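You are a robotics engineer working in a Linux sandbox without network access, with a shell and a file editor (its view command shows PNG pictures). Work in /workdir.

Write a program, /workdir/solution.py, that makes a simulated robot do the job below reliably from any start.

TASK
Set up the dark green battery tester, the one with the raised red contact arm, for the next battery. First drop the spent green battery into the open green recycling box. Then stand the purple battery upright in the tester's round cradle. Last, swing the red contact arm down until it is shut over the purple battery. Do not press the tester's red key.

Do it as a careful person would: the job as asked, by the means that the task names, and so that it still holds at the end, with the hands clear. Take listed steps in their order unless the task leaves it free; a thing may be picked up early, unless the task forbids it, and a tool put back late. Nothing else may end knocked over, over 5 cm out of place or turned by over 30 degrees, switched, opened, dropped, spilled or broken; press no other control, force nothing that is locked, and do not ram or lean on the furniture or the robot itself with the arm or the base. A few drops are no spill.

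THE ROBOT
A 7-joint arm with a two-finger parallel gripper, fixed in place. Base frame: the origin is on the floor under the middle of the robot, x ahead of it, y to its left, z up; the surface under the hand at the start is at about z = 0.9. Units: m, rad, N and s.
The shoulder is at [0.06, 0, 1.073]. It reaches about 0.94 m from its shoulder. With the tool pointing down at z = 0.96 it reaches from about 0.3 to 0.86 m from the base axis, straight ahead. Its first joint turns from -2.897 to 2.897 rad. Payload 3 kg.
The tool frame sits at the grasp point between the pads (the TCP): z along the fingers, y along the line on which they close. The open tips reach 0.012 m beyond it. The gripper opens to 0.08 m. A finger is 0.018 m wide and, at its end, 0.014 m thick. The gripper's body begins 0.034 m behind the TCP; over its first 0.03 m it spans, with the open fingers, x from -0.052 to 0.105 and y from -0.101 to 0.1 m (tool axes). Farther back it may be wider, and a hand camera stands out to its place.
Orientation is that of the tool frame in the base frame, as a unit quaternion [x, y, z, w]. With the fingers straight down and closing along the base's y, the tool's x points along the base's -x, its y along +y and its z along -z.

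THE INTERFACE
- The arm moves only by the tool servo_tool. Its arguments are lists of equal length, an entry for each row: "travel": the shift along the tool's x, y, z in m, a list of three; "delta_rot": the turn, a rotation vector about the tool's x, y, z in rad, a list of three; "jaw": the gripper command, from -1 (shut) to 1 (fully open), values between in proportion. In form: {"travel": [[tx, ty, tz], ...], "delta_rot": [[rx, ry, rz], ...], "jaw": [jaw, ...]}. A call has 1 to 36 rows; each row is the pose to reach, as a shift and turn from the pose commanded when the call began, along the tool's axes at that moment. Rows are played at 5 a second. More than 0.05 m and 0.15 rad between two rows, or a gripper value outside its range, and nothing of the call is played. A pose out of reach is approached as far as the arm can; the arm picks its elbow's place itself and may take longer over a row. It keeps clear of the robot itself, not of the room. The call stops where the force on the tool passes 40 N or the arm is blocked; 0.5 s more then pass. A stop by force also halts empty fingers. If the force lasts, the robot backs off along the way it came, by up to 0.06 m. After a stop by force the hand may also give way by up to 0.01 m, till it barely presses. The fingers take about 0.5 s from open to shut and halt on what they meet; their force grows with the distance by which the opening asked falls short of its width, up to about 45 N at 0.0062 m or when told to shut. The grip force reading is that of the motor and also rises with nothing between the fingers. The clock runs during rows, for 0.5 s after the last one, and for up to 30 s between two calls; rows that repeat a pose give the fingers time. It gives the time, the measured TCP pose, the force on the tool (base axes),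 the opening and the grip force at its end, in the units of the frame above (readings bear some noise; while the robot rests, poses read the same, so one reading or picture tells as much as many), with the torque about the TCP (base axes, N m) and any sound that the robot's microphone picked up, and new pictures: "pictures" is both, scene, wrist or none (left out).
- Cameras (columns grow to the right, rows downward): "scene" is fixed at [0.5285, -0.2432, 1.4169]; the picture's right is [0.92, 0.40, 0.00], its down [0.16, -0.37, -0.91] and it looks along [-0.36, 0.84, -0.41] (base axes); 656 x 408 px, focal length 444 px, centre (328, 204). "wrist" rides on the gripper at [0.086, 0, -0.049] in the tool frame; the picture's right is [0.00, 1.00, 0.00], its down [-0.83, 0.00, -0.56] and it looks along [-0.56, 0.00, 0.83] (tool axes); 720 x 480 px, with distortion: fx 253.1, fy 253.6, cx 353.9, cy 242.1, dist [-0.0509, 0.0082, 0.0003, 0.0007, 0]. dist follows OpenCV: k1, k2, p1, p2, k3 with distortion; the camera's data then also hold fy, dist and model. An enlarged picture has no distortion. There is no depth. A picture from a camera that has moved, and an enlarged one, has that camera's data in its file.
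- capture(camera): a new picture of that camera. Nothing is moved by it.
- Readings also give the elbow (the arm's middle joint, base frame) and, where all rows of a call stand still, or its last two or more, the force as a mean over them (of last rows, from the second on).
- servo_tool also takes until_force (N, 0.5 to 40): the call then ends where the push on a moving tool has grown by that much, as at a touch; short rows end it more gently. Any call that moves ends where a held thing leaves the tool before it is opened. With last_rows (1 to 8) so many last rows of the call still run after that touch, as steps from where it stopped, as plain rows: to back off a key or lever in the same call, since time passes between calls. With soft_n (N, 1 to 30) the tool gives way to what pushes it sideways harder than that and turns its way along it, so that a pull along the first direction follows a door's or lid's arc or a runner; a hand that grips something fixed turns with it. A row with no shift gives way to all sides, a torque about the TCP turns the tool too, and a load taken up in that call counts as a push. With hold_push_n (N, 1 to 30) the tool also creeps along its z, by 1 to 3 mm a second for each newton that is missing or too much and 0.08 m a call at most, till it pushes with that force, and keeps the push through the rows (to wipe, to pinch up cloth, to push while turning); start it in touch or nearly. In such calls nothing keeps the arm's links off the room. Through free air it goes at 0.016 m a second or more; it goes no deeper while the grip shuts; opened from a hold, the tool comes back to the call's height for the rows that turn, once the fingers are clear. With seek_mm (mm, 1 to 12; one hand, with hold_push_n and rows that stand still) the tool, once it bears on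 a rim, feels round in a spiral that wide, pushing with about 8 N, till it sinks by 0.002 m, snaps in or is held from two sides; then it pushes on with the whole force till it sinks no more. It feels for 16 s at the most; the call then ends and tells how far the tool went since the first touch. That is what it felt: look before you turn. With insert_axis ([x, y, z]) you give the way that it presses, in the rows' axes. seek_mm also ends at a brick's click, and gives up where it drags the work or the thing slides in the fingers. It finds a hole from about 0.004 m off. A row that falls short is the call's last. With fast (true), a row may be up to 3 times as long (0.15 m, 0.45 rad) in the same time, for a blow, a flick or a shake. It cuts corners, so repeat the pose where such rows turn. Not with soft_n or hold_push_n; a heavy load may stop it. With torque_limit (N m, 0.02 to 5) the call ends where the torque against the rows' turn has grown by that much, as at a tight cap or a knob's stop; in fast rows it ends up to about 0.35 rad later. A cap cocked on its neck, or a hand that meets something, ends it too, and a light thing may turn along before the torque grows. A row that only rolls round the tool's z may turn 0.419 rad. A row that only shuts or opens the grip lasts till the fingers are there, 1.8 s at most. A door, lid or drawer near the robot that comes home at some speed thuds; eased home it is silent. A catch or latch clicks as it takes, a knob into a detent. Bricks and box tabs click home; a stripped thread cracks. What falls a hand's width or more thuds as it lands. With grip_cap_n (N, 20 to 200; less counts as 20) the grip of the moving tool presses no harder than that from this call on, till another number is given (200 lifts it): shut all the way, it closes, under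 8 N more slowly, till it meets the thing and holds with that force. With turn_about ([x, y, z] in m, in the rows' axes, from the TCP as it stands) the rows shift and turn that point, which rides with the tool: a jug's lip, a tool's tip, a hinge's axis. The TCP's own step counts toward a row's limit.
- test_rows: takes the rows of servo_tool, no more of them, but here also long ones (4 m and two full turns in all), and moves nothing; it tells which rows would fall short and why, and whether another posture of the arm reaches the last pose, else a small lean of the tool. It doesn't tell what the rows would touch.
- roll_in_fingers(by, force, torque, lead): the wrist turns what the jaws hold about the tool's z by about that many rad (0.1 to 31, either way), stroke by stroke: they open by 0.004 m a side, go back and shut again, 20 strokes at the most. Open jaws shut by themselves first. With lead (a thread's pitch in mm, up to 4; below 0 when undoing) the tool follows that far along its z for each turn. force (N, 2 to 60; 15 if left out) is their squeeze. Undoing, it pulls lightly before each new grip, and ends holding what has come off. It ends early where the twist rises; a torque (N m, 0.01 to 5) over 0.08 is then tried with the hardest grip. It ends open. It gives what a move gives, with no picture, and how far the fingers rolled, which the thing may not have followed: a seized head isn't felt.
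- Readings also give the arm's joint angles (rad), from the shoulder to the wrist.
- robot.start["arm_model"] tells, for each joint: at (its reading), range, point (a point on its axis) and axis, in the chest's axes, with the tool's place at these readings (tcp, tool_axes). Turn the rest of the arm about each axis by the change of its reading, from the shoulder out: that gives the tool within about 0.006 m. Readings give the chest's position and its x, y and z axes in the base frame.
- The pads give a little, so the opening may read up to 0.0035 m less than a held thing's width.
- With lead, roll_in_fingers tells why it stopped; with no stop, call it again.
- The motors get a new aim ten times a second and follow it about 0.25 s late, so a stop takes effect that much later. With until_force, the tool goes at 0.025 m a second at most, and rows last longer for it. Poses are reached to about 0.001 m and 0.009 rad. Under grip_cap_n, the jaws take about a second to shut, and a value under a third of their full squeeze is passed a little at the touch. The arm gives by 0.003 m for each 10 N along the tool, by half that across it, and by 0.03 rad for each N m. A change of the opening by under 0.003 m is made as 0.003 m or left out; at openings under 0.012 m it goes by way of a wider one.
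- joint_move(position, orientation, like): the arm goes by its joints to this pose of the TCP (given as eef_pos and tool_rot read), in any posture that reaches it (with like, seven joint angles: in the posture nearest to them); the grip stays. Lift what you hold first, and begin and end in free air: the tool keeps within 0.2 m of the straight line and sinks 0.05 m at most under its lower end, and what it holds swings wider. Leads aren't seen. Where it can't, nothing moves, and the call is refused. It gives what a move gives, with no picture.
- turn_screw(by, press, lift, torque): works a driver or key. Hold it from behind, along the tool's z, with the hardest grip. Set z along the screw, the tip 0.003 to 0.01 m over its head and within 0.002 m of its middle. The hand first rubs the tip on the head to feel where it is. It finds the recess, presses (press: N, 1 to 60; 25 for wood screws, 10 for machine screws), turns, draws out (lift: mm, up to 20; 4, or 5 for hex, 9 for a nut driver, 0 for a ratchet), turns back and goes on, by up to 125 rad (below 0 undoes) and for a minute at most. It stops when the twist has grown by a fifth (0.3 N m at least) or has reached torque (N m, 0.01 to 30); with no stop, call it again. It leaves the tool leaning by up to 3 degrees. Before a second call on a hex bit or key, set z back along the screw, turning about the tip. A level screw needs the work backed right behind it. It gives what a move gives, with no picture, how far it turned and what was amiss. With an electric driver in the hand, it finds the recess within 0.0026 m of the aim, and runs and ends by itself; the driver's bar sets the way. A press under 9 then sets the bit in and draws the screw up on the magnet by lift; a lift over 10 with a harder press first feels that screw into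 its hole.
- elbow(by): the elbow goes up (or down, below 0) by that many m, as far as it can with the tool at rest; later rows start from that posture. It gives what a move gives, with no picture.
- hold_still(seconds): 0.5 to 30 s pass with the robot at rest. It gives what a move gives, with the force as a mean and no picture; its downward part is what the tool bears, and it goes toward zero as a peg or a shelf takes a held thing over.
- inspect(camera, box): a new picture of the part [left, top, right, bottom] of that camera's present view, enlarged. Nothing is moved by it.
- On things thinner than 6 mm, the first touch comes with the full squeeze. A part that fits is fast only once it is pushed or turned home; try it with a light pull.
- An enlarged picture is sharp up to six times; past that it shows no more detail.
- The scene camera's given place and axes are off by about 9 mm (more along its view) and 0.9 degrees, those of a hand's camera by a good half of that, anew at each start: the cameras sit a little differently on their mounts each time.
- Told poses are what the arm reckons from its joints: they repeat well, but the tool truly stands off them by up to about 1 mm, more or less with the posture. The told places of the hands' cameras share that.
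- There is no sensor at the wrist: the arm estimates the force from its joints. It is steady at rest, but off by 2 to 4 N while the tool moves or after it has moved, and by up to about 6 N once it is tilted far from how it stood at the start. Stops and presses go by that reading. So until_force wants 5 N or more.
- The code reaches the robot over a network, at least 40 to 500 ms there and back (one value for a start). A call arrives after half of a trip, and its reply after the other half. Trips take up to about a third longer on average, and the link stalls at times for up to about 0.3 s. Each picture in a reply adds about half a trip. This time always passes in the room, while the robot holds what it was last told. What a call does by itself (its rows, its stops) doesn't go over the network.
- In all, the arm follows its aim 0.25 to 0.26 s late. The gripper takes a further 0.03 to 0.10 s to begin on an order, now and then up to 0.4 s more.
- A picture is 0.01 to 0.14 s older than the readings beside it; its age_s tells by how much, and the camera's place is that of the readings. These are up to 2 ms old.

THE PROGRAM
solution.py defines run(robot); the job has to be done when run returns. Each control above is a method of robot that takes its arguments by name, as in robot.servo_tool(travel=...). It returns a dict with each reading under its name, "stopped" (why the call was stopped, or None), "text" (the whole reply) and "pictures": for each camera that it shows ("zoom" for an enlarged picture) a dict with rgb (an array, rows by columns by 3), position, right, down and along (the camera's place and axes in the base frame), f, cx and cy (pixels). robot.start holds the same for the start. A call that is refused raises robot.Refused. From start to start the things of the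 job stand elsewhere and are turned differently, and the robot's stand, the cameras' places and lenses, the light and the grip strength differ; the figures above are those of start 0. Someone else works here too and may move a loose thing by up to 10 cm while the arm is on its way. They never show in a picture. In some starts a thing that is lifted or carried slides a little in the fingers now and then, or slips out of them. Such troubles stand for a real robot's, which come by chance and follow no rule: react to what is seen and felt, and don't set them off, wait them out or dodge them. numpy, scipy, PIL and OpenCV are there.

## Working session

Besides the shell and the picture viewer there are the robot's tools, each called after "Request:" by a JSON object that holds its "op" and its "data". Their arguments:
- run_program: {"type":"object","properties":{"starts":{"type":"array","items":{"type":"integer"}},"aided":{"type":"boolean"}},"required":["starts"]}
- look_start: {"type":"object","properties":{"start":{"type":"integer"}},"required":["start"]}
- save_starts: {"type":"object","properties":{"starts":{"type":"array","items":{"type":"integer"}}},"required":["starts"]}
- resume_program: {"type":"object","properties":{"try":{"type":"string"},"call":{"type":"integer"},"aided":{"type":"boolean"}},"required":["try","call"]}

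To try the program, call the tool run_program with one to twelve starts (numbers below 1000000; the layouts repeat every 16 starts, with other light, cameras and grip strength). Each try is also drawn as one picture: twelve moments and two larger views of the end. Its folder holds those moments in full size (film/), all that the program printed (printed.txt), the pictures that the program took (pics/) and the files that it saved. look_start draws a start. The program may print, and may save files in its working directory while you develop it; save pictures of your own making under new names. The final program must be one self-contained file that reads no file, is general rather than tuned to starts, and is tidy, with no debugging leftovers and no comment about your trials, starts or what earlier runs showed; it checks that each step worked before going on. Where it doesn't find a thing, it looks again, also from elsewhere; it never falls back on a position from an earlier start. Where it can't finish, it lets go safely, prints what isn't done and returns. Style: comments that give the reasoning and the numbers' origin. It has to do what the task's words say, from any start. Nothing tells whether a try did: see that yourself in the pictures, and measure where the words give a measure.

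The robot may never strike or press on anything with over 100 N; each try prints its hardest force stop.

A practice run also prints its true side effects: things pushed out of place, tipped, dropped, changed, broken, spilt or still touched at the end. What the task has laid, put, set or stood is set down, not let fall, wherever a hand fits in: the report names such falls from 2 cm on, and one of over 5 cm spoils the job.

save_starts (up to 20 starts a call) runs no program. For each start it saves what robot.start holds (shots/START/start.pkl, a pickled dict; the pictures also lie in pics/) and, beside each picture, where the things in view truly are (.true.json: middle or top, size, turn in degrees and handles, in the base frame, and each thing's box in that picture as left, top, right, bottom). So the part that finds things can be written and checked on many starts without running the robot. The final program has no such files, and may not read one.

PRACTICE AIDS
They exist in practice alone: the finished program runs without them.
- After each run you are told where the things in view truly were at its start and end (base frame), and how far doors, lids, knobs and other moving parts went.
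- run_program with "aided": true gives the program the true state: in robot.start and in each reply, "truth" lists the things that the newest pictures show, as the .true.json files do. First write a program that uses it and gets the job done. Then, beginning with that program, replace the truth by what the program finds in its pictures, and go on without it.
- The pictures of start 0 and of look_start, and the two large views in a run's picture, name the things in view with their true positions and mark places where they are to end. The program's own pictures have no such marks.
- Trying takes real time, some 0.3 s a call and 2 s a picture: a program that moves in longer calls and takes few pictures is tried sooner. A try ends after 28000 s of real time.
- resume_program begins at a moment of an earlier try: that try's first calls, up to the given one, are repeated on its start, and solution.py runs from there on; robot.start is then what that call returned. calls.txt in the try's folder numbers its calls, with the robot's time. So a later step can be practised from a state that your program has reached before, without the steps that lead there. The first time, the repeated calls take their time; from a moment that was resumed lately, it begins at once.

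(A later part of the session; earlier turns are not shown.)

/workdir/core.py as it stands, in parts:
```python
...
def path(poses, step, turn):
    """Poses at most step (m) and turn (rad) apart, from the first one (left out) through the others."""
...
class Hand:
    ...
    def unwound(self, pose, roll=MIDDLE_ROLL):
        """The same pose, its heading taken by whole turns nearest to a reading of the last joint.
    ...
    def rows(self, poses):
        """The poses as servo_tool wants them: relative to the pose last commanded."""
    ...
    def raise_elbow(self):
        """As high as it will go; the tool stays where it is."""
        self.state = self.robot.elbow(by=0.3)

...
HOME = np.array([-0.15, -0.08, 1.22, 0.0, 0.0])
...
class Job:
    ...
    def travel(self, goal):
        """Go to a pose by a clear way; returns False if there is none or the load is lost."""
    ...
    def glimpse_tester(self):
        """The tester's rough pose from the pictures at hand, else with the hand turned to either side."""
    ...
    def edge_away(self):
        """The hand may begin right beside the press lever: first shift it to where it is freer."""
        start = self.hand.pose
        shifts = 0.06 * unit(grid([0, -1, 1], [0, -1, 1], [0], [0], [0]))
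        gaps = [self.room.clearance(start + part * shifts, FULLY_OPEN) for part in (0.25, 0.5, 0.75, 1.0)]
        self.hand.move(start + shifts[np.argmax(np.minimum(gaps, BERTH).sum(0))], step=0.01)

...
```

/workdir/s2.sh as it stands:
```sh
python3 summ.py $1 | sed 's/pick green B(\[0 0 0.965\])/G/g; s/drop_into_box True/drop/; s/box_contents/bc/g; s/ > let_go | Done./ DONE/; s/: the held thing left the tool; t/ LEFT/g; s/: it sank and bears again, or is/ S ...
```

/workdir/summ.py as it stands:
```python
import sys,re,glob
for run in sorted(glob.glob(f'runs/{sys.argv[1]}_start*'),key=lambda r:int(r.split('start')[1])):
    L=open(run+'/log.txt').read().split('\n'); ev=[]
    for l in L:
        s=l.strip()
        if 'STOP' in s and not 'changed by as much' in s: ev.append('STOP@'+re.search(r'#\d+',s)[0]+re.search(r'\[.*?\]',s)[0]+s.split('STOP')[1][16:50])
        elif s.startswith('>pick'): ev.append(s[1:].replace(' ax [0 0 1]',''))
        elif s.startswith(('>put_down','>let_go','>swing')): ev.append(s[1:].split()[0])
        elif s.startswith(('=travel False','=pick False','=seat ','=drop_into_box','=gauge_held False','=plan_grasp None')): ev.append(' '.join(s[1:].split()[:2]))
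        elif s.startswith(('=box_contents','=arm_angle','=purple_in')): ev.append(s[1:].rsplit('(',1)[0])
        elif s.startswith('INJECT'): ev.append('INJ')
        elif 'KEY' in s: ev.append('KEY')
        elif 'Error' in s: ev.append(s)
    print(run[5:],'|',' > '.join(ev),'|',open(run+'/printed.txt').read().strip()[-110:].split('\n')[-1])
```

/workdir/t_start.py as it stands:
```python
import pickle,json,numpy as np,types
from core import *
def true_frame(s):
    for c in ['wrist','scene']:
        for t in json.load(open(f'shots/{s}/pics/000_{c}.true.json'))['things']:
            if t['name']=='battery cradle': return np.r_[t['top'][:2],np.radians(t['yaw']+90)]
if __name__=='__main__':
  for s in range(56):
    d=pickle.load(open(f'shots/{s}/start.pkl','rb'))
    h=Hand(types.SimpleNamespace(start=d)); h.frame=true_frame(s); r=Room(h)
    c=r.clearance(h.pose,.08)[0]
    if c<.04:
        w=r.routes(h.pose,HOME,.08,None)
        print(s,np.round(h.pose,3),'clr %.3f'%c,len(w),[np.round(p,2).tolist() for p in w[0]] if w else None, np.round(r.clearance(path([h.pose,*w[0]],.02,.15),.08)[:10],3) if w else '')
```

Request:
{"op": "run_program", "data": {"starts": [3008,3009,3010,3011,3012,3013,3014,3015,3016,3018], "aided": true}}

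```text
start 3008: the program ran to its end; ended at 63 s after 50 calls; force stops 0; side effects: none; picture: runs/023_start3008/film.png
truly, at the start (base frame, m): battery middle [0.267, 0.536, 0.965], turned -135.0 degrees; battery recycling box middle [0.361, 0.636, 0.965], turned -47.0 degrees; battery middle [0.307, 0.218, 0.93], turned 119.0 degrees; battery cradle top [0.267, 0.536, 0.935], turned -45.0 degrees; battery tester contact arm middle [0.307, 0.576, 1.052], turned to 105.0 degrees (shut 0.0, open 105.0); light bulb middle [0.38, 0.281, 0.956], turned -135.0 degrees; light bulb middle [0.437, 0.225, 0.956], turned -135.0 degrees; light bulb middle [0.494, 0.168, 0.956], turned -135.0 degrees; bulb test key middle [0.55, 0.274, 0.957], slid to -0.0 (shut 0.0, open 0.003); battery test key middle [0.304, 0.46, 0.942], slid to -0.0 (shut 0.0, open 0.003); paint tin middle [0.593, 0.069, 0.956], turned -45.0 degrees
truly, at the end (base frame, m): battery middle [0.168, 0.592, 0.917], turned -74.0 degrees; battery recycling box middle [0.361, 0.636, 0.965], turned -47.0 degrees; battery middle [0.307, 0.218, 0.93], turned 119.0 degrees; battery cradle top [0.267, 0.536, 0.935], turned -45.0 degrees; battery tester contact arm middle [0.307, 0.576, 1.052], turned to 105.0 degrees (shut 0.0, open 105.0); battery test key middle [0.304, 0.46, 0.942], slid to -0.0 (shut 0.0, open 0.003); light bulb middle [0.38, 0.281, 0.956], turned -135.0 degrees; soap press lever middle [0.042, 0.65, 1.217], turned to -0.0 degrees (shut 0.0, open 55.0); light bulb middle [0.437, 0.225, 0.956], turned -135.0 degrees; soap press ram middle [0.069, 0.677, 1.051], slid to 0.0 (shut 0.0, open 0.037); soap bar middle [-0.013, 0.477, 0.913], turned -45.0 degrees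; soap press punch middle [0.069, 0.677, 1.001], slid to -0.0 (shut 0.0, open 0.01); light bulb middle [0.494, 0.168, 0.956], turned -135.0 degrees; bulb test key middle [0.55, 0.274, 0.957], slid to -0.0 (shut 0.0, open 0.003)
truly, parts that move: battery tester contact arm turns from 0 (shut) to 105 (open) degrees: 105 at the start, 105 to 105 on the way, 105 at the end; bulb test key slides from 0 (shut) to 3 (open) mm: -0 at the start, -0 to -0 on the way, -0 at the end; battery test key slides from 0 (shut) to 3 (open) mm: -0 at the start, -0 to -0 on the way, -0 at the end; soap press lever turns from 0 (shut) to 55 (open) degrees: -0 at the start, -0 to -0 on the way, -0 at the end; soap press ram slides from 0 (shut) to 37 (open) mm: 0 at the start, 0 to 0 on the way, 0 at the end; soap press punch slides from 0 (shut) to 10 (open) mm: -0 at the start, -0 to -0 on the way, -0 at the end
Stopped: the green battery could not be brought to the box.
Not done: drop the green battery into the box; stand the purple battery in the cradle; shut the contact arm.

start 3009: the program ran to its end; ended at 206 s after 174 calls; force stops 0; side effects: none; picture: runs/023_start3009/film.png
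truly, at the start (base frame, m): battery middle [0.267, 0.536, 0.965], turned -135.0 degrees; battery recycling box middle [0.486, 0.536, 0.965], turned -45.0 degrees; battery middle [0.228, 0.312, 0.93], turned -177.0 degrees; battery cradle top [0.267, 0.536, 0.935], turned -45.0 degrees; battery tester contact arm middle [0.307, 0.576, 1.052], turned to 105.0 degrees (shut 0.0, open 105.0); soap press lever middle [0.042, 0.65, 1.217], turned to -0.0 degrees (shut 0.0, open 55.0); battery test key middle [0.304, 0.46, 0.942], slid to -0.0 (shut 0.0, open 0.003); light bulb middle [0.38, 0.281, 0.956], turned -135.0 degrees; soap press ram middle [0.069, 0.677, 1.051], slid to 0.0 (shut 0.0, open 0.037); soap bar middle [0.045, 0.419, 0.913], turned -45.0 degrees
truly, at the end (base frame, m): battery recycling box middle [0.483, 0.532, 0.965], turned -45.0 degrees; battery middle [0.268, 0.537, 0.965], turned 112.0 degrees; battery cradle top [0.267, 0.536, 0.935], turned -45.0 degrees; battery tester contact arm middle [0.262, 0.531, 1.005], turned to 1.4 degrees (shut 0.0, open 105.0); battery test key middle [0.304, 0.46, 0.942], slid to -0.0 (shut 0.0, open 0.003); light bulb middle [0.38, 0.281, 0.956], turned -135.0 degrees; soap press lever middle [0.042, 0.65, 1.217], turned to -0.0 degrees (shut 0.0, open 55.0); soap bar middle [0.045, 0.419, 0.913], turned -45.0 degrees; light bulb middle [0.437, 0.225, 0.956], turned -135.0 degrees; soap press ram middle [0.069, 0.677, 1.051], slid to 0.0 (shut 0.0, open 0.037); soap press punch middle [0.069, 0.677, 1.001], slid to -0.0 (shut 0.0, open 0.01); soap bar middle [-0.033, 0.497, 0.913], turned -45.0 degrees; light bulb middle [0.494, 0.168, 0.956], turned -135.0 degrees; bulb test key middle [0.55, 0.274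, 0.957], slid to -0.0 (shut 0.0, open 0.003)
truly, parts that move: battery tester contact arm turns from 0 (shut) to 105 (open) degrees: 105 at the start, 1.3 to 105 on the way, 1.4 at the end; soap press lever turns from 0 (shut) to 55 (open) degrees: -0 at the start, -0 to -0 on the way, -0 at the end; battery test key slides from 0 (shut) to 3 (open) mm: -0 at the start, -0 to -0 on the way, -0 at the end; soap press ram slides from 0 (shut) to 37 (open) mm: 0 at the start, 0 to 0 on the way, 0 at the end; soap press punch slides from 0 (shut) to 10 (open) mm: -0 at the start, -0 to -0 on the way, -0 at the end; bulb test key slides from 0 (shut) to 3 (open) mm: -0 at the start, -0 to -0 on the way, -0 at the end
Done.

start 3010: the program ran to its end; ended at 213 s after 154 calls; force stops 0; side effects: none; picture: runs/023_start3010/film.png
truly, at the start (base frame, m): battery middle [0.267, 0.536, 0.965], turned -135.0 degrees; battery recycling box middle [0.46, 0.563, 0.965], turned -45.0 degrees; battery middle [0.264, 0.198, 0.93], turned -60.0 degrees; battery cradle top [0.267, 0.536, 0.935], turned -45.0 degrees; battery tester contact arm middle [0.307, 0.576, 1.052], turned to 105.0 degrees (shut 0.0, open 105.0); light bulb middle [0.494, 0.168, 0.956], turned -135.0 degrees; light bulb middle [0.437, 0.225, 0.956], turned -135.0 degrees; paint tin middle [0.593, 0.069, 0.956], turned -45.0 degrees; paint tin middle [0.508, -0.016, 0.956], turned -45.0 degrees; light bulb middle [0.38, 0.281, 0.956], turned -135.0 degrees; bulb test key middle [0.55, 0.274, 0.957], slid to -0.0 (shut 0.0, open 0.003)
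truly, at the end (base frame, m): battery middle [0.344, 0.461, 0.951], turned 171.0 degrees; battery recycling box middle [0.46, 0.563, 0.965], turned -45.0 degrees; battery middle [0.267, 0.536, 0.965], turned -163.0 degrees; battery cradle top [0.267, 0.536, 0.935], turned -45.0 degrees; battery tester contact arm middle [0.262, 0.531, 1.005], turned to 1.4 degrees (shut 0.0, open 105.0); battery test key middle [0.304, 0.46, 0.942], slid to -0.0 (shut 0.0, open 0.003); light bulb middle [0.38, 0.281, 0.956], turned -135.0 degrees; soap press lever middle [0.042, 0.65, 1.217], turned to -0.0 degrees (shut 0.0, open 55.0); light bulb middle [0.437, 0.225, 0.956], turned -135.0 degrees; soap bar middle [0.018, 0.446, 0.913], turned -45.0 degrees; soap press ram middle [0.069, 0.677, 1.051], slid to 0.0 (shut 0.0, open 0.037); soap press punch middle [0.069, 0.677, 1.001], slid to -0.0 (shut 0.0, open 0.01); light bulb middle [0.494, 0.168, 0.956], turned -135.0 degrees; bulb test key middle [0.55, 0.274, 0.957], slid to -0.0 (shut 0.0, open 0.003); soap bar middle [-0.06, 0.524, 0.913], turned -45.0 degrees
truly, parts that move: battery tester contact arm turns from 0 (shut) to 105 (open) degrees: 105 at the start, 1.2 to 105 on the way, 1.4 at the end; bulb test key slides from 0 (shut) to 3 (open) mm: -0 at the start, -0 to -0 on the way, -0 at the end; battery test key slides from 0 (shut) to 3 (open) mm: -0 at the start, -0 to -0 on the way, -0 at the end; soap press lever turns from 0 (shut) to 55 (open) degrees: -0 at the start, -0 to -0 on the way, -0 at the end; soap press ram slides from 0 (shut) to 37 (open) mm: 0 at the start, 0 to 0 on the way, 0 at the end; soap press punch slides from 0 (shut) to 10 (open) mm: -0 at the start, -0 to -0 on the way, -0 at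 the end
Done.

start 3011: the program ran to its end; ended at 142 s after 137 calls; force stops 0; side effects: none; picture: runs/023_start3011/film.png
truly, at the start (base frame, m): battery middle [0.303, 0.571, 0.965], turned -135.0 degrees; battery recycling box middle [0.494, 0.599, 0.965], turned -45.0 degrees; battery middle [0.11, 0.332, 0.93], turned -135.0 degrees; battery cradle top [0.303, 0.571, 0.935], turned -45.0 degrees; battery tester contact arm middle [0.342, 0.611, 1.052], turned to 105.0 degrees (shut 0.0, open 105.0); light bulb middle [0.416, 0.317, 0.956], turned -135.0 degrees; light bulb middle [0.472, 0.26, 0.956], turned -135.0 degrees; light bulb middle [0.529, 0.204, 0.956], turned -135.0 degrees
truly, at the end (base frame, m): battery recycling box middle [0.491, 0.595, 0.965], turned -46.0 degrees; battery middle [0.302, 0.572, 0.965], turned -76.0 degrees; battery cradle top [0.303, 0.571, 0.935], turned -45.0 degrees; battery tester contact arm middle [0.298, 0.566, 1.005], turned to 1.4 degrees (shut 0.0, open 105.0); battery test key middle [0.339, 0.495, 0.942], slid to -0.0 (shut 0.0, open 0.003); light bulb middle [0.416, 0.317, 0.956], turned -135.0 degrees; soap press lever middle [0.078, 0.686, 1.217], turned to -0.0 degrees (shut 0.0, open 55.0); light bulb middle [0.472, 0.26, 0.956], turned -135.0 degrees; soap bar middle [0.052, 0.482, 0.913], turned -45.0 degrees; soap press ram middle [0.105, 0.713, 1.051], slid to 0.0 (shut 0.0, open 0.037); soap press punch middle [0.105, 0.713, 1.001], slid to -0.0 (shut 0.0, open 0.01); light bulb middle [0.529, 0.204, 0.956], turned -135.0 degrees; bulb test key middle [0.585, 0.31, 0.957], slid to -0.0 (shut 0.0, open 0.003); soap bar middle [-0.025, 0.56, 0.913], turned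 -45.0 degrees
truly, parts that move: battery tester contact arm turns from 0 (shut) to 105 (open) degrees: 105 at the start, 1.3 to 105 on the way, 1.4 at the end; battery test key slides from 0 (shut) to 3 (open) mm: -0 at the start, -0 to -0 on the way, -0 at the end; soap press lever turns from 0 (shut) to 55 (open) degrees: -0 at the start, -0 to -0 on the way, -0 at the end; soap press ram slides from 0 (shut) to 37 (open) mm: 0 at the start, 0 to 0 on the way, 0 at the end; soap press punch slides from 0 (shut) to 10 (open) mm: -0 at the start, -0 to -0 on the way, -0 at the end; bulb test key slides from 0 (shut) to 3 (open) mm: -0 at the start, -0 to -0 on the way, -0 at the end
Done.

start 3012: the program ran to its end; ended at 421 s after 278 calls; force stops 0; side effects: none; picture: runs/023_start3012/film.png
truly, at the start (base frame, m): battery middle [0.267, 0.536, 0.965], turned -135.0 degrees; battery recycling box middle [0.492, 0.53, 0.965], turned -45.0 degrees; battery middle [0.303, 0.129, 0.93], turned -66.0 degrees; battery cradle top [0.267, 0.536, 0.935], turned -45.0 degrees; battery tester contact arm middle [0.307, 0.576, 1.052], turned to 105.0 degrees (shut 0.0, open 105.0); soap press lever middle [0.042, 0.65, 1.217], turned to -0.0 degrees (shut 0.0, open 55.0); soap press ram middle [0.069, 0.677, 1.051], slid to 0.0 (shut 0.0, open 0.037); soap press punch middle [0.069, 0.677, 1.001], slid to -0.0 (shut 0.0, open 0.01); soap bar middle [-0.028, 0.491, 0.913], turned -45.0 degrees; duster middle [0.207, 0.867, 1.309], its own corners [[0.125, 0.938, 1.238], [0.271, 0.789, 1.242], [0.284, 0.801, 1.24], [0.139, 0.95, 1.242]], 13% lying open; soap bar middle [0.05, 0.414, 0.913], turned -45.0 degrees
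truly, at the end (base frame, m): battery recycling box middle [0.492, 0.53, 0.965], turned -45.0 degrees; battery middle [0.233, 0.431, 0.917], turned 61.0 degrees; battery cradle top [0.267, 0.536, 0.935], turned -45.0 degrees; battery tester contact arm middle [0.307, 0.576, 1.052], turned to 105.0 degrees (shut 0.0, open 105.0); battery test key middle [0.304, 0.46, 0.942], slid to -0.0 (shut 0.0, open 0.003); light bulb middle [0.38, 0.281, 0.956], turned -135.0 degrees; soap press lever middle [0.042, 0.65, 1.217], turned to -0.0 degrees (shut 0.0, open 55.0); soap bar middle [0.05, 0.414, 0.913], turned -45.0 degrees; light bulb middle [0.437, 0.225, 0.956], turned -135.0 degrees; soap press ram middle [0.069, 0.677, 1.051], slid to 0.0 (shut 0.0, open 0.037); soap press punch middle [0.069, 0.677, 1.001], slid to -0.0 (shut 0.0, open 0.01); soap bar middle [-0.028, 0.491, 0.913], turned -45.0 degrees; soap cube middle [0.467, 0.475, 1.533], turned -48.0 degrees; light bulb middle [0.494, 0.168, 0.956], turned -135.0 degrees; bulb test key middle [0.55, 0.274, 0.957], slid to -0.0 (shut 0.0, open 0.003); soap cube middle [0.535, 0.405, 1.533], turned -47.0 degrees
truly, parts that move: battery tester contact arm turns from 0 (shut) to 105 (open) degrees: 105 at the start, 105 to 105 on the way, 105 at the end; soap press lever turns from 0 (shut) to 55 (open) degrees: -0 at the start, -0 to -0 on the way, -0 at the end; soap press ram slides from 0 (shut) to 37 (open) mm: 0 at the start, 0 to 0 on the way, 0 at the end; soap press punch slides from 0 (shut) to 10 (open) mm: -0 at the start, -0 to -0 on the way, -0 at the end; battery test key slides from 0 (shut) to 3 (open) mm: -0 at the start, -0 to -0 on the way, -0 at the end; bulb test key slides from 0 (shut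) to 3 (open) mm: -0 at the start, -0 to -0 on the way, -0 at the end
Stopped: the purple battery could not be seated.
Not done: stand the purple battery in the cradle; shut the contact arm.

start 3013: the program ran to its end; ended at 184 s after 146 calls; force stops 0; side effects: none; picture: runs/023_start3013/film.png
truly, at the start (base frame, m): battery middle [0.618, 0.14, 0.965], turned -180.0 degrees; battery recycling box middle [0.764, 0.029, 0.965], turned 70.0 degrees; battery middle [0.373, -0.18, 0.93], turned 34.0 degrees; battery cradle top [0.618, 0.14, 0.935], turned -90.0 degrees; battery tester contact arm middle [0.674, 0.14, 1.052], turned to 105.0 degrees (shut 0.0, open 105.0); light bulb middle [0.518, -0.12, 0.956], turned 180.0 degrees; battery test key middle [0.59, 0.06, 0.942], slid to -0.0 (shut 0.0, open 0.003); soap press lever middle [0.54, 0.38, 1.217], turned to -0.0 degrees (shut 0.0, open 55.0); light bulb middle [0.518, -0.2, 0.956], turned 180.0 degrees; soap bar middle [0.378, 0.272, 0.913], turned -90.0 degrees; light bulb middle [0.518, -0.28, 0.956], turned 180.0 degrees
truly, at the end (base frame, m): battery recycling box middle [0.762, 0.029, 0.965], turned 70.0 degrees; battery middle [0.619, 0.14, 0.965], turned -23.0 degrees; battery cradle top [0.618, 0.14, 0.935], turned -90.0 degrees; battery tester contact arm middle [0.611, 0.14, 1.005], turned to 1.4 degrees (shut 0.0, open 105.0); battery test key middle [0.59, 0.06, 0.942], slid to -0.0 (shut 0.0, open 0.003); light bulb middle [0.518, -0.12, 0.956], turned 180.0 degrees; soap press lever middle [0.54, 0.38, 1.217], turned to -0.0 degrees (shut 0.0, open 55.0); light bulb middle [0.518, -0.2, 0.956], turned 180.0 degrees; soap press ram middle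 [0.578, 0.38, 1.051], slid to 0.0 (shut 0.0, open 0.037); soap bar middle [0.378, 0.272, 0.913], turned -90.0 degrees; soap press punch middle [0.578, 0.38, 1.001], slid to -0.0 (shut 0.0, open 0.01); light bulb middle [0.518, -0.28, 0.956], turned 180.0 degrees; bulb test key middle [0.633, -0.245, 0.957], slid to -0.0 (shut 0.0, open 0.003)
truly, parts that move: battery tester contact arm turns from 0 (shut) to 105 (open) degrees: 105 at the start, 1.3 to 105 on the way, 1.4 at the end; battery test key slides from 0 (shut) to 3 (open) mm: -0 at the start, -0 to -0 on the way, -0 at the end; soap press lever turns from 0 (shut) to 55 (open) degrees: -0 at the start, -0 to -0 on the way, -0 at the end; soap press ram slides from 0 (shut) to 37 (open) mm: 0 at the start, 0 to 0 on the way, 0 at the end; soap press punch slides from 0 (shut) to 10 (open) mm: -0 at the start, -0 to -0 on the way, -0 at the end; bulb test key slides from 0 (shut) to 3 (open) mm: -0 at the start, -0 to -0 on the way, -0 at the end
Done.

start 3014: the program ran to its end; ended at 296 s after 254 calls; force stops 0; side effects: none; picture: runs/023_start3014/film.png
truly, at the start (base frame, m): battery middle [0.267, 0.536, 0.965], turned -135.0 degrees; battery recycling box middle [0.44, 0.57, 0.965], turned -129.0 degrees; battery middle [0.311, 0.303, 0.93], turned -145.0 degrees; battery cradle top [0.267, 0.536, 0.935], turned -45.0 degrees; battery tester contact arm middle [0.307, 0.576, 1.052], turned to 105.0 degrees (shut 0.0, open 105.0); soap press lever middle [0.042, 0.65, 1.217], turned to -0.0 degrees (shut 0.0, open 55.0); soap press ram middle [0.069, 0.677, 1.051], slid to 0.0 (shut 0.0, open 0.037); soap press punch middle [0.069, 0.677, 1.001], slid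 to -0.0 (shut 0.0, open 0.01); duster middle [0.207, 0.867, 1.309], its own corners [[0.125, 0.938, 1.238], [0.271, 0.789, 1.242], [0.284, 0.801, 1.24], [0.139, 0.95, 1.242]], 13% lying open; battery test key middle [0.304, 0.46, 0.942], slid to -0.0 (shut 0.0, open 0.003); soap bar middle [-0.012, 0.476, 0.913], turned -45.0 degrees
truly, at the end (base frame, m): battery recycling box middle [0.44, 0.567, 0.965], turned -131.0 degrees; battery middle [0.175, 0.603, 0.93], turned 2.0 degrees; battery cradle top [0.267, 0.536, 0.935], turned -45.0 degrees; battery tester contact arm middle [0.307, 0.576, 1.052], turned to 105.0 degrees (shut 0.0, open 105.0); battery test key middle [0.304, 0.46, 0.942], slid to -0.0 (shut 0.0, open 0.003); light bulb middle [0.38, 0.281, 0.956], turned -135.0 degrees; soap press lever middle [0.042, 0.65, 1.217], turned to -0.0 degrees (shut 0.0, open 55.0); light bulb middle [0.437, 0.225, 0.956], turned -135.0 degrees; soap press ram middle [0.069, 0.677, 1.051], slid to 0.0 (shut 0.0, open 0.037); soap bar middle [-0.012, 0.476, 0.913], turned -45.0 degrees; soap press punch middle [0.069, 0.677, 1.001], slid to -0.0 (shut 0.0, open 0.01); light bulb middle [0.494, 0.168, 0.956], turned -135.0 degrees; bulb test key middle [0.55, 0.274, 0.957], slid to -0.0 (shut 0.0, open 0.003)
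truly, parts that move: battery tester contact arm turns from 0 (shut) to 105 (open) degrees: 105 at the start, 105 to 105 on the way, 105 at the end; soap press lever turns from 0 (shut) to 55 (open) degrees: -0 at the start, -0 to -0 on the way, -0 at the end; soap press ram slides from 0 (shut) to 37 (open) mm: 0 at the start, 0 to 0 on the way, 0 at the end; soap press punch slides from 0 (shut) to 10 (open) mm: -0 at the start, -0 to -0 on the way, -0 at the end; battery test key slides from 0 (shut) to 3 (open) mm: -0 at the start, -0 to -0 on the way, -0 at the end; bulb test key slides from 0 (shut) to 3 (open) mm: -0 at the start, -0 to -0 on the way, -0 at the end
Stopped: the purple battery could not be seated.
Not done: stand the purple battery in the cradle; shut the contact arm.

start 3015: the program ran to its end; ended at 221 s after 196 calls; force stops 0; side effects: none; picture: runs/023_start3015/film.png
truly, at the start (base frame, m): battery middle [0.267, 0.536, 0.965], turned -135.0 degrees; battery recycling box middle [0.486, 0.517, 0.965], turned 105.0 degrees; battery middle [0.217, 0.286, 0.93], turned 131.0 degrees; battery cradle top [0.267, 0.536, 0.935], turned -45.0 degrees; battery tester contact arm middle [0.307, 0.576, 1.052], turned to 105.0 degrees (shut 0.0, open 105.0); soap press lever middle [0.042, 0.65, 1.217], turned to -0.0 degrees (shut 0.0, open 55.0); soap bar middle [-0.067, 0.531, 0.913], turned -45.0 degrees; soap press ram middle [0.069, 0.677, 1.051], slid to 0.0 (shut 0.0, open 0.037); soap bar middle [0.011, 0.453, 0.913], turned -45.0 degrees; soap press punch middle [0.069, 0.677, 1.001], slid to -0.0 (shut 0.0, open 0.01); engraver start key middle [-0.157, 0.819, 0.977], slid to -0.0 (shut 0.0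, open 0.003)
truly, at the end (base frame, m): battery recycling box middle [0.484, 0.515, 0.965], turned 105.0 degrees; battery middle [0.267, 0.536, 0.965], turned -39.0 degrees; battery cradle top [0.267, 0.536, 0.935], turned -45.0 degrees; battery tester contact arm middle [0.262, 0.531, 1.005], turned to 1.4 degrees (shut 0.0, open 105.0); battery test key middle [0.304, 0.46, 0.942], slid to -0.0 (shut 0.0, open 0.003); light bulb middle [0.38, 0.281, 0.956], turned -135.0 degrees; soap press lever middle [0.042, 0.65, 1.217], turned to -0.0 degrees (shut 0.0, open 55.0); light bulb middle [0.437, 0.225, 0.956], turned -135.0 degrees; soap press ram middle [0.069, 0.677, 1.051], slid to 0.0 (shut 0.0, open 0.037); soap bar middle [0.011, 0.453, 0.913], turned -45.0 degrees; soap press punch middle [0.069, 0.677, 1.001], slid to -0.0 (shut 0.0, open 0.01); soap cube middle [0.467, 0.475, 1.533], turned -48.0 degrees; wax pot middle [0.363, 0.594, 1.545], turned -49.0 degrees; light bulb middle [0.494, 0.168, 0.956], turned -135.0 degrees; bulb test key middle [0.55, 0.274, 0.957], slid to -0.0 (shut 0.0, open 0.003); soap cube middle [0.535, 0.405, 1.533], turned -47.0 degrees
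truly, parts that move: battery tester contact arm turns from 0 (shut) to 105 (open) degrees: 105 at the start, 1.2 to 105 on the way, 1.4 at the end; soap press lever turns from 0 (shut) to 55 (open) degrees: -0 at the start, -0 to -0 on the way, -0 at the end; soap press ram slides from 0 (shut) to 37 (open) mm: 0 at the start, 0 to 0 on the way, 0 at the end; soap press punch slides from 0 (shut) to 10 (open) mm: -0 at the start, -0 to -0 on the way, -0 at the end; engraver start key slides from 0 (shut) to 3 (open) mm: -0 at the start, -0 to -0 on the way, -0 at the end; battery test key slides from 0 (shut) to 3 (open) mm: -0 at the start, -0 to -0 on the way, -0 at the end; bulb test key slides from 0 (shut) to 3 (open) mm: -0 at the start, -0 to -0 on the way, -0 at the end
Done.

start 3016: the program ran to its end; ended at 63 s after 50 calls; force stops 0; side effects: none; picture: runs/023_start3016/film.png
truly, at the start (base frame, m): battery middle [0.267, 0.536, 0.965], turned -135.0 degrees; battery recycling box middle [0.355, 0.658, 0.965], turned 142.0 degrees; battery middle [0.271, 0.278, 0.93], turned -39.0 degrees; battery cradle top [0.267, 0.536, 0.935], turned -45.0 degrees; battery tester contact arm middle [0.307, 0.576, 1.052], turned to 105.0 degrees (shut 0.0, open 105.0); soap press lever middle [0.042, 0.65, 1.217], turned to -0.0 degrees (shut 0.0, open 55.0); soap press ram middle [0.069, 0.677, 1.051], slid to 0.0 (shut 0.0, open 0.037); soap press punch middle [0.069, 0.677, 1.001], slid to -0.0 (shut 0.0, open 0.01); duster middle [0.207, 0.867, 1.309], its own corners [[0.125, 0.938, 1.238], [0.271, 0.789, 1.242], [0.284, 0.801, 1.24], [0.139, 0.95, 1.242]], 13% lying open; soap bar middle [-0.062, 0.525, 0.913], turned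 -45.0 degrees; battery test key middle [0.304, 0.46, 0.942], slid to -0.0 (shut 0.0, open 0.003)
truly, at the end (base frame, m): battery middle [0.137, 0.628, 0.93], turned -141.0 degrees; battery recycling box middle [0.355, 0.658, 0.965], turned 142.0 degrees; battery middle [0.271, 0.278, 0.93], turned -39.0 degrees; battery cradle top [0.267, 0.536, 0.935], turned -45.0 degrees; battery tester contact arm middle [0.307, 0.576, 1.052], turned to 105.0 degrees (shut 0.0, open 105.0); battery test key middle [0.304, 0.46, 0.942], slid to -0.0 (shut 0.0, open 0.003); light bulb middle [0.38, 0.281, 0.956], turned -135.0 degrees; soap press lever middle [0.042, 0.65, 1.217], turned to -0.0 degrees (shut 0.0, open 55.0); light bulb middle [0.437, 0.225, 0.956], turned -135.0 degrees; soap press ram middle [0.069, 0.677, 1.051], slid to 0.0 (shut 0.0, open 0.037); soap press punch middle [0.069, 0.677, 1.001], slid to -0.0 (shut 0.0, open 0.01); light bulb middle [0.494, 0.168, 0.956], turned -135.0 degrees; bulb test key middle [0.55, 0.274, 0.957], slid to -0.0 (shut 0.0, open 0.003); soap bar middle [-0.062, 0.525, 0.913], turned -45.0 degrees
truly, parts that move: battery tester contact arm turns from 0 (shut) to 105 (open) degrees: 105 at the start, 105 to 105 on the way, 105 at the end; soap press lever turns from 0 (shut) to 55 (open) degrees: -0 at the start, -0 to -0 on the way, -0 at the end; soap press ram slides from 0 (shut) to 37 (open) mm: 0 at the start, 0 to 0 on the way, 0 at the end; soap press punch slides from 0 (shut) to 10 (open) mm: -0 at the start, -0 to -0 on the way, -0 at the end; battery test key slides from 0 (shut) to 3 (open) mm: -0 at the start, -0 to -0 on the way, -0 at the end; bulb test key slides from 0 (shut) to 3 (open) mm: -0 at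 the start, -0 to -0 on the way, -0 at the end
Stopped: the green battery could not be brought to the box.
Not done: drop the green battery into the box; stand the purple battery in the cradle; shut the contact arm.

start 3018: the program ran to its end; ended at 41 s after 112 calls; force stops 0; side effects: none; picture: runs/023_start3018/film.png
truly, at the start (base frame, m): battery middle [0.16, 0.618, 0.965], turned -90.0 degrees; battery recycling box middle [0.157, 0.77, 0.965], turned -2.0 degrees; battery middle [0.418, 0.326, 0.93], turned 58.0 degrees; battery cradle top [0.16, 0.618, 0.935], turned 0.0 degrees; battery tester contact arm middle [0.16, 0.674, 1.052], turned to 105.0 degrees (shut 0.0, open 105.0); soap press lever middle [-0.08, 0.54, 1.217], turned to -0.0 degrees (shut 0.0, open 55.0); soap press ram middle [-0.08, 0.578, 1.051], slid to 0.0 (shut 0.0, open 0.037); soap press punch middle [-0.08, 0.578, 1.001], slid to -0.0 (shut 0.0, open 0.01); engraver start key middle [-0.34, 0.518, 0.977], slid to -0.0 (shut 0.0, open 0.003); soap bar middle [-0.033, 0.378, 0.913], turned 0.0 degrees; engraver quill middle [-0.35, 0.578, 1.014], slid to -0.0 (shut 0.0, open 0.006); engraver head middle [-0.35, 0.639, 1.067], slid to 0.1 (shut -0.05, open 0.105); door plate middle [-0.37, 0.368, 0.901], turned 0.0 degrees; engraver guard middle [-0.45, 0.605, 1.071], turned to -0.0 degrees (shut 0.0, open 95.0); soap bar middle [0.077, 0.378, 0.913], turned 0.0 degrees; duster middle [-0.117, 0.809, 1.309], its own corners [[-0.225, 0.802, 1.238], [-0.016, 0.799, 1.242], [-0.016, 0.817, 1.24], [-0.223, 0.82, 1.242]], 13% lying open
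truly, at the end (base frame, m): battery middle [0.16, 0.618, 0.965], turned -90.0 degrees; battery recycling box middle [0.157, 0.77, 0.965], turned -2.0 degrees; battery middle [0.418, 0.326, 0.93], turned 58.0 degrees; battery cradle top [0.16, 0.618, 0.935], turned 0.0 degrees; battery tester contact arm middle [0.16, 0.674, 1.052], turned to 105.0 degrees (shut 0.0, open 105.0); soap press lever middle [-0.08, 0.54, 1.217], turned to -0.0 degrees (shut 0.0, open 55.0); soap press ram middle [-0.08, 0.578, 1.051], slid to 0.0 (shut 0.0, open 0.037); soap bar middle [-0.033, 0.378, 0.913], turned 0.0 degrees; soap press punch middle [-0.08, 0.578, 1.001], slid to -0.0 (shut 0.0, open 0.01); engraver start key middle [-0.34, 0.518, 0.977], slid to -0.0 (shut 0.0, open 0.003); engraver quill middle [-0.35, 0.578, 1.014], slid to -0.0 (shut 0.0, open 0.006); door plate middle [-0.37, 0.368, 0.901], turned 0.0 degrees; engraver head middle [-0.35, 0.639, 1.067], slid to 0.1 (shut -0.05, open 0.105); soap bar middle [0.077, 0.378, 0.913], turned 0.0 degrees; engraver guard middle [-0.45, 0.605, 1.071], turned to -0.0 degrees (shut 0.0, open 95.0)
truly, parts that move: battery tester contact arm turns from 0 (shut) to 105 (open) degrees: 105 at the start, 105 to 105 on the way, 105 at the end; soap press lever turns from 0 (shut) to 55 (open) degrees: -0 at the start, -0 to -0 on the way, -0 at the end; soap press ram slides from 0 (shut) to 37 (open) mm: 0 at the start, 0 to 0 on the way, 0 at the end; soap press punch slides from 0 (shut) to 10 (open) mm: -0 at the start, -0 to -0 on the way, -0 at the end; engraver start key slides from 0 (shut) to 3 (open) mm: -0 at the start, -0 to -0 on the way, -0 at the end; engraver quill slides from 0 (shut) to 6 (open) mm: -0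 at the start, -0 to -0 on the way, -0 at the end; engraver head slides from -50 (shut) to 105 (open) mm: 100 at the start, 100 to 100 on the way, 100 at the end; engraver guard turns from 0 (shut) to 95 (open) degrees: -0 at the start, -0 to -0 on the way, -0 at the end
Stopped: the tester could not be measured.
Not done: find the tester; drop the green battery into the box; stand the purple battery in the cradle; shut the contact arm.
```

```bash
cd /workdir && ./s2.sh 023 430; head -24 runs/023_start3018/log.txt | cut -c1-210
```

```text
023_start3008 | G > INJ > G([-0.0321 0.1095 0.9165] ax [-0.894 0.447 0]) > pick False > let_go > G([-0.0321 0.1091 0.9165] ax [-0.888 0.461 0]) > pick False > let_go > G([-0.0323 0.1093 0.9165] ax [-0.894 0.447 0]) > pick False > let_go > G([-0.0324 0.1093 0.9165] ax [-0.901 0.434 0]) > pick False > let_go > G([-0.0322 0.109 0.9165] ax [-0.894 0.447 0]) > pick False > let_go > G([-0.0322 0.1096 0.9165] ax [-0.9 0.436 0]) > pic
023_start3009 | G > INJ > bc 0.0015  > P([-0.1839 -0.1302 0.93]) > INJ > P([-0.1317 -0.0134 0.9165] ax [-0.983 -0.186 0]) > seat False > let_go > put_down > P([-0.2006 -0.08 0.93]) > INJ > P([-0.136 0.0055 0.9165] ax [-0.998 0.066 0]) > seat False > let_go > put_down > P([-0.1987 -0.1198 0.93]) > seat True  DONE
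023_start3010 | G > INJ > bc 0.0001  > P([-0.2393 -0.2358 0.93]) > INJ > P([-0.1138 0.0014 0.93]) > INJ > P([-0.1244 -0.0289 0.9165] ax [-0.916 -0.402 0]) > seat False > let_go > put_down > P([-0.1994 -0.1207 0.93]) > seat True  DONE
023_start3011 | G > INJ > bc 0.0002  > travel False > P([-0.3065 -0.0325 0.93]) > INJ > P([-0.0506 0.0005 0.965]) > INJ > P([-0.1019 -0.0001 0.93]) > seat True  DONE
023_start3012 | G > INJ > G([-0.1814 -0.0243 0.9165] ax [1 0.011 0]) > STOP@#57[-0.1471 -0.0292 1.101 0.0154 0.0305]7 LEFT > G([-0.1791 -0.0262 0.9165] ax [1 0.007 0]) > drop > bc 0.0008  > P([-0.2429 -0.3257 0.93]) > INJ > P([-0.1286 0 0.9165] ax [-1 -0.015 0]) > seat False > let_go > put_down > STOP@#123[-0.1545 -0.0145 0.9701 0.014 0.176]4 LEFT > travel False > P([-0.1279 0.0359 0.9165] ax [-0.997 0.082 0]) > seat False > l
023_start3013 | G > INJ > G > drop > bc 0.0005  > P([-0.2442 -0.3191 0.93]) > INJ > P([-0.1141 0.0019 0.93]) > INJ > P([-0.1047 0.0014 0.93]) > seat True  DONE
023_start3014 | G > INJ > bc 0.0005  > P([-0.1316 -0.1958 0.93]) > INJ > P([-0.1234 -0.0005 0.9165] ax [-1 -0 0]) > seat False > let_go > put_down > P([-0.1995 -0.0826 0.93]) > INJ > P([-0.0256 0.1043 0.9165] ax [-0.654 -0.756 0]) > pick False > let_go > P([-0.0256 0.1043 0.9165] ax [-0.663 -0.748 0]) > pick False > let_go > P([-0.0257 0.1046 0.9165] ax [-0.675 -0.738 0]) > pick False > let_go > P([-0.0256 0.1043 0.9165] ax [-
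023_start3015 | G > INJ > G > drop > bc 0.001  > P([-0.2105 -0.1414 0.93]) > INJ > P([-0.1063 0.0021 0.93]) > P([-0.1143 0.0005 0.93]) > INJ > P([-0.1282 -0.0062 0.9165] ax [-0.994 -0.112 0]) > seat False > let_go > put_down > STOP@#132[-0.1525 -0.0245 0.9704 0.321 0.127]4 LEFT > travel False > P([-0.1518 -0.017 0.9165] ax [-0.985 -0.171 0]) > seat False > let_go > put_down > STOP@#147[-0.1944 -0.1022 0.9704 1.355 -1.038]18: t
023_start3016 | G > INJ > G([-0.0426 0.1527 0.9165] ax [-0.92 -0.393 0]) > pick False > let_go > G([-0.0425 0.1527 0.9165] ax [-0.912 -0.411 0]) > pick False > let_go > G([-0.0424 0.1527 0.9165] ax [-0.912 -0.411 0]) > pick False > let_go > G([-0.0424 0.1525 0.9165] ax [-0.92 -0.393 0]) > pick False > let_go > G([-0.0423 0.1525 0.9165] ax [-0.912 -0.411 0]) > pick False > let_go > G([-0.0424 0.1524 0.9165] ax [-0.92 -0.393 0])
023_start3018 | travel False > travel False > travel False > travel False > travel False > travel False > travel False > travel False > travel False > travel False > travel False > let_go > travel False | the tester; drop the green battery into the box; stand the purple battery in the cradle; shut the contact arm.
>find_tester
  >glimpse_tester
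    =spot_tester ([0.8419 0.4551 4.931], 0.5587) (0.0s)
    =spot_tester ([0.1639 0.6281 1.569], 0.9918) (0.0s)
  =glimpse_tester [0.1639 0.6281 1.569] (0.1s)
  >edge_away
    #1 servo r6 t 3.5 [-0.3133 0.3346 1.22 -1.571 -0] F [-1.5 3.2 2] w 0.0801 g 0 q [0.1 -1.7 0.6 2 1.1 2.4 1]  
  >travel [-0.15 -0.08 1.22 0 0]
    #2 test row 2, 3, 4, 5, 6, 7 (row 2: the arm would meet the robot's body; short by 0.075 m and 0.0 rad; anothe
    #3 test row 2, 3, 4, 5, 6, 7, 8 (row 2: the arm would meet the robot's body; short by 0.034 m and 0.0 rad; ano
    #4 test row 2, 4, 5, 6, 7 (row 2: the arm would meet the robot's body; short by 0.037 m and 0.0 rad; another p
    #5 test row 4, 5, 7, 8, 9, 10 (row 4: the arm would meet the robot's body; short by 0.011 m and 0.192 rad; ano
    #6 test row 6, 7, 8, 9 (row 6: the arm would meet the robot's body; short by 0.034 m and 0.0 rad; another post
    #7 test row 3, 4, 5, 6, 7, 8, 9, 10 (row 3: the arm would meet the robot's body; short by 0.015 m and 0.209 ra
    #8 test row 3, 4, 5, 6, 7, 8, 9, 10 (row 3: the arm would meet the robot's body; short by 0.034 m and 0.367 ra
    #9 test row 2, 3, 4, 5, 6, 7, 8, 9, 10 (row 2: the arm would meet the robot's body; short by 0.013 m and 0.105
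    #10 test row 2, 3, 4, 5, 6, 7, 8 (row 2: the arm would meet the robot's body; short by 0.063 m and 0.0 rad; ano
    #11 test row 2, 3, 4, 5, 6, 7, 8, 9, 10 (row 2: the arm would meet the robot's body; short by 0.026 m and 0.175
    #12 test row 2, 3, 4, 5, 6, 7, 8 (row 2: the arm would meet the robot's body; short by 0.089 m and 0.0 rad; ano
    #13 test row 3, 4, 5, 6, 7, 8, 9 (row 3: the arm would meet the robot's body; short by 0.144 m and 0.0 rad; ano
  =travel False (0.6s)
  #14 PIC 0 wrist ery[-0.0101 0.0039 0.965] t0; box[0.1419 0.0071 0.965] t0; ery[-0.3017 -0.2545 0.93] t0; cr[-0.0101 0.0039]; arm 105.0
  =spot_tester ([0.8165 0.4439 4.804], 0.5588) (0.0s)
  >travel [-0.15 -0.08 1.22 0 0]
```

```bash
cd /workdir && sed -n 9p runs/023_start3018/log.txt | cut -c1-300;  cat fk.py | head -40; cat t_first.py | head -40; python3 - <<'E'
import cv2,numpy as np
im=cv2.imread('runs/023_start3018/film.png'); print(im.shape); cv2.imwrite('v/a.png',np.hstack([cv2.resize(im[0:200,0:320],(640,400)),im[600:1000,0:640]]))
E
```

```text
    #2 test row 2, 3, 4, 5, 6, 7 (row 2: the arm would meet the robot's body; short by 0.075 m and 0.0 rad; anothe
import pickle,numpy as np
from scipy.spatial.transform import Rotation as Ro
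M=pickle.load(open('shots/154/start.pkl','rb'))['arm_model']
def fk(q):
    P=np.array(M['point']+[M['tcp']],float); A=np.array(M['axis']+list(M['tool_axes']),float)
    for k in range(7):
        R=Ro.from_rotvec(A[k]/np.linalg.norm(A[k])*(q[k]-M['at'][k])); P[k+1:]=R.apply(P[k+1:]-P[k])+P[k]; A[k+1:]=R.apply(A[k+1:])
    return P+[0,0,1.073],A
if __name__=='__main__':
    for a,b in (([-1.068,-0.182,2.251,1.763,0.148,1.265,-1.117],[1.208,0.117,0.044,1.766,-0.003,1.253,-1.016]),):
        for t in np.linspace(0,1,9):
            P,A=fk(np.array(a)*(1-t)+t*np.array(b)); print(np.round(P[-1],3),np.round(P[3],3))
import sys,glob,pickle,types,json
from core import *
from t_start import true_frame
S=[int(a) for a in sys.argv[1:]] or sorted(int(p.split('/')[1]) for p in glob.glob('shots/*'))
for s in S:
    d=pickle.load(open(f'shots/{s}/start.pkl','rb'))
    tf=true_frame(s)
    if tf is None: tf=true_frame(s%16)
    fits=[spot_tester(View(Picture(d['pictures'][c]))) for c in ('wrist','scene')]
    txt=' '.join('%.2f(%s)'%(sc,'-' if f is None else '%.0fmm %.1fdeg'%(1000*np.linalg.norm(f[:2]-tf[:2]),np.degrees(wrapped(f[2]-tf[2])))) for f,sc in fits)
    f=next((f for f,sc in fits if sc>.7),None)
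    if f is None: print(s,txt,'NOT SEEN'); continue
    h=Hand(types.SimpleNamespace(start=d)); h.frame=f; r=Room(h); start=h.pose
    shifts = 0.06 * unit(grid([0, -1, 1], [0, -1, 1], [0], [0], [0]))
    gaps = [r.clearance(start + part * shifts, FULLY_OPEN) for part in (0.25, 0.5, 0.75, 1.0)]
    k=np.argmax(np.minimum(gaps, BERTH).sum(0)); w=r.routes(start+shifts[k],HOME,.08,None)
    P=np.vstack([start,path([start,start+shifts[k],*w[0]],.015,.1)]) if w else start[None]
    base=P[:,:3]@spin(f[2]).T+np.r_[f[:2],0]; T=np.column_stack([(base-np.r_[tf[:2],0])@spin(tf[2]),P[:,3]+f[2]-tf[2],P[:,4]])
    h.frame=tf; g=r.clearance(T,.08)
    print(s,txt,np.round(start[:3],2),np.round(shifts[k,:2],2),len(w),'n',len(P),'true gaps',np.round(1000*g[:5]).astype(int),'min later %.0f'%(1000*g[4:].min(initial=1)),'zmax %.2f'%P[:,2].max())
(1000, 1280, 3)
```

View /workdir/v/a.png

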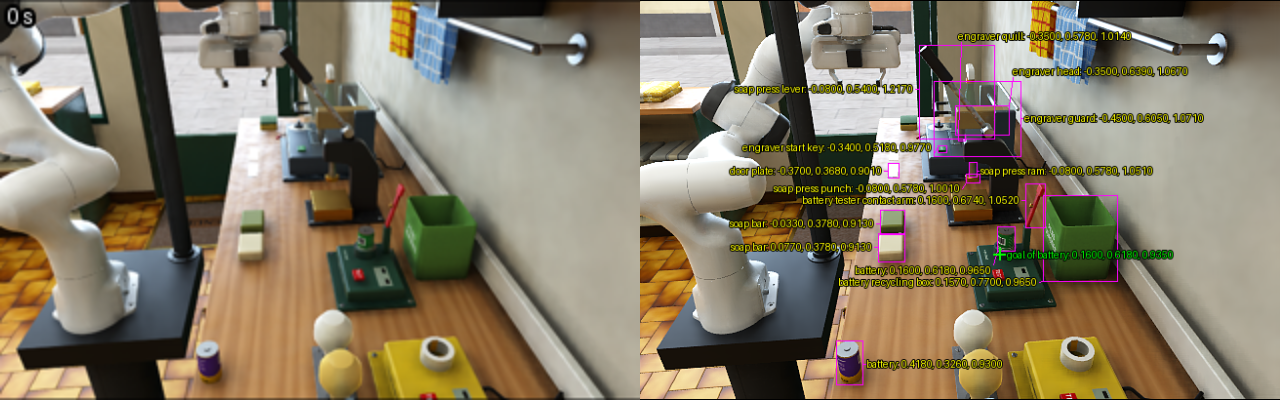

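```bash
cd /workdir && python3 - <<'E'
import pickle,glob,numpy as np
for s in sorted(int(p.split('/')[1]) for p in glob.glob('shots/*')):
    d=pickle.load(open(f'shots/{s}/start.pkl','rb')); q=np.array(d['joint angles'])
    if s%16==10 or abs(q[2])>.8 or q[1]<-1: print(s,np.round(d['eef_pos'],2),np.round(q,1),np.round(d['elbow'],2))
E
cp core.py solution.py; cat >> solution.py <<'E'
def run(robot):
    job=Job(robot); hand=job.hand
    hand.frame=job.glimpse_tester()
    def show(t): print(t,np.round(hand.state['eef_pos'],2),np.round(hand.state['joint angles'],2),np.round(hand.state['elbow'],2),hand.state.get('stopped'))
    show('start'); job.edge_away(); show('edge')
    print(robot.test_rows(**hand.rows(path([hand.pose,hand.unwound(HOME)],.15,.5)))['text'][:500])
    hand.raise_elbow(); show('elbow')
    print(job.travel(HOME)); show('home')
E
```

```text
10 [0.18 0.39 1.25] [ 1.2 -0.4  0.   2.1  0.   1.5  1.3] [ 0.04 -0.06  1.39]
17 [-0.08  0.33  1.25] [ 0.6 -1.1  0.7  2.1  0.6  1.9  1.2] [-0.17 -0.1   1.28]
26 [0.35 0.29 1.32] [ 0.7 -0.4  0.1  1.8  0.   1.7  0.7] [ 0.02 -0.03  1.4 ]
42 [-0.12  0.55  1.22] [1.9 0.  0.  1.6 0.  1.5 1.9] [0.03 0.09 1.38]
51 [-0.08  0.33  1.25] [ 0.6 -1.1  0.7  2.1  0.7  1.9  1.2] [-0.18 -0.1   1.27]
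58 [0.06 0.51 1.29] [ 1.2 -0.1  0.4  1.6  0.   1.6  1.6] [0.05 0.04 1.4 ]
74 [0.04 0.38 1.27] [ 1.1 -0.6  0.3  2.1  0.2  1.6  1.4] [-0.01 -0.08  1.38]
90 [0.41 0.25 1.33] [ 0.5 -0.3  0.1  1.8  0.   1.7  0.6] [ 0.04 -0.01  1.4 ]
106 [0.01 0.53 1.26] [ 1.3 -0.1  0.4  1.7  0.   1.5  1.6] [0.05 0.06 1.39]
122 [-0.05  0.38  1.22] [ 1.4 -0.6  0.4  2.2  0.2  1.5  1.7] [ 0.01 -0.1   1.38]
138 [0.32 0.45 1.28] [ 1.  -0.1  0.   1.6  0.   1.6  1.1] [0.09 0.05 1.4 ]
154 [-0.15  0.44  1.32] [ 0.7  0.9  2.1  1.6 -0.8  2.  -3.6] [0.18 0.19 1.31]
170 [0.16 0.38 1.32] [ 1.2 -0.4  0.1  1.9  0.   1.7  1.3] [ 0.03 -0.06  1.39]
186 [0.35 0.36 1.31] [ 0.8 -0.3  0.   1.8  0.   1.6  0.9] [ 0.05 -0.    1.4 ]
202 [0.3  0.42 1.29] [ 1.  -0.2  0.   1.7  0.   1.6  1.1] [0.07 0.02 1.4 ]
218 [0.33 0.36 1.31] [ 0.9 -0.3  0.1  1.8  0.   1.7  0.9] [ 0.05 -0.    1.4 ]
234 [0.16 0.43 1.33] [ 1.3 -0.3  0.1  1.7  0.   1.7  1.3] [ 0.05 -0.01  1.4 ]
250 [0.2  0.52 1.24] [ 1.3 -0.1  0.   1.7  0.   1.5  1.3] [0.07 0.06 1.39]
266 [0.14 0.39 1.32] [ 1.3 -0.4  0.1  1.9  0.   1.7  1.3] [ 0.04 -0.06  1.39]
282 [0.01 0.49 1.32] [ 1.3 -0.2  0.3  1.6  0.1  1.7  1.6] [0.04 0.03 1.4 ]
298 [0.42 0.29 1.27] [ 0.6 -0.3  0.   1.9  0.   1.6  0.7] [ 0.05 -0.    1.4 ]
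314 [0.04 0.42 1.31] [ 1.2 -0.4  0.3  1.8  0.1  1.7  1.5] [ 0.02 -0.04  1.39]
330 [0.26 0.34 1.34] [ 0.9 -0.4  0.1  1.8  0.   1.8  1. ] [ 0.02 -0.04  1.4 ]
346 [0.08 0.53 1.28] [ 1.3 -0.1  0.2  1.6  0.   1.6  1.5] [0.06 0.06 1.39]
362 [-0.13  0.39  1.29] [ 1.   1.4  2.5  1.7 -1.1  2.4 -3.3] [0.19 0.27 1.2 ]
```

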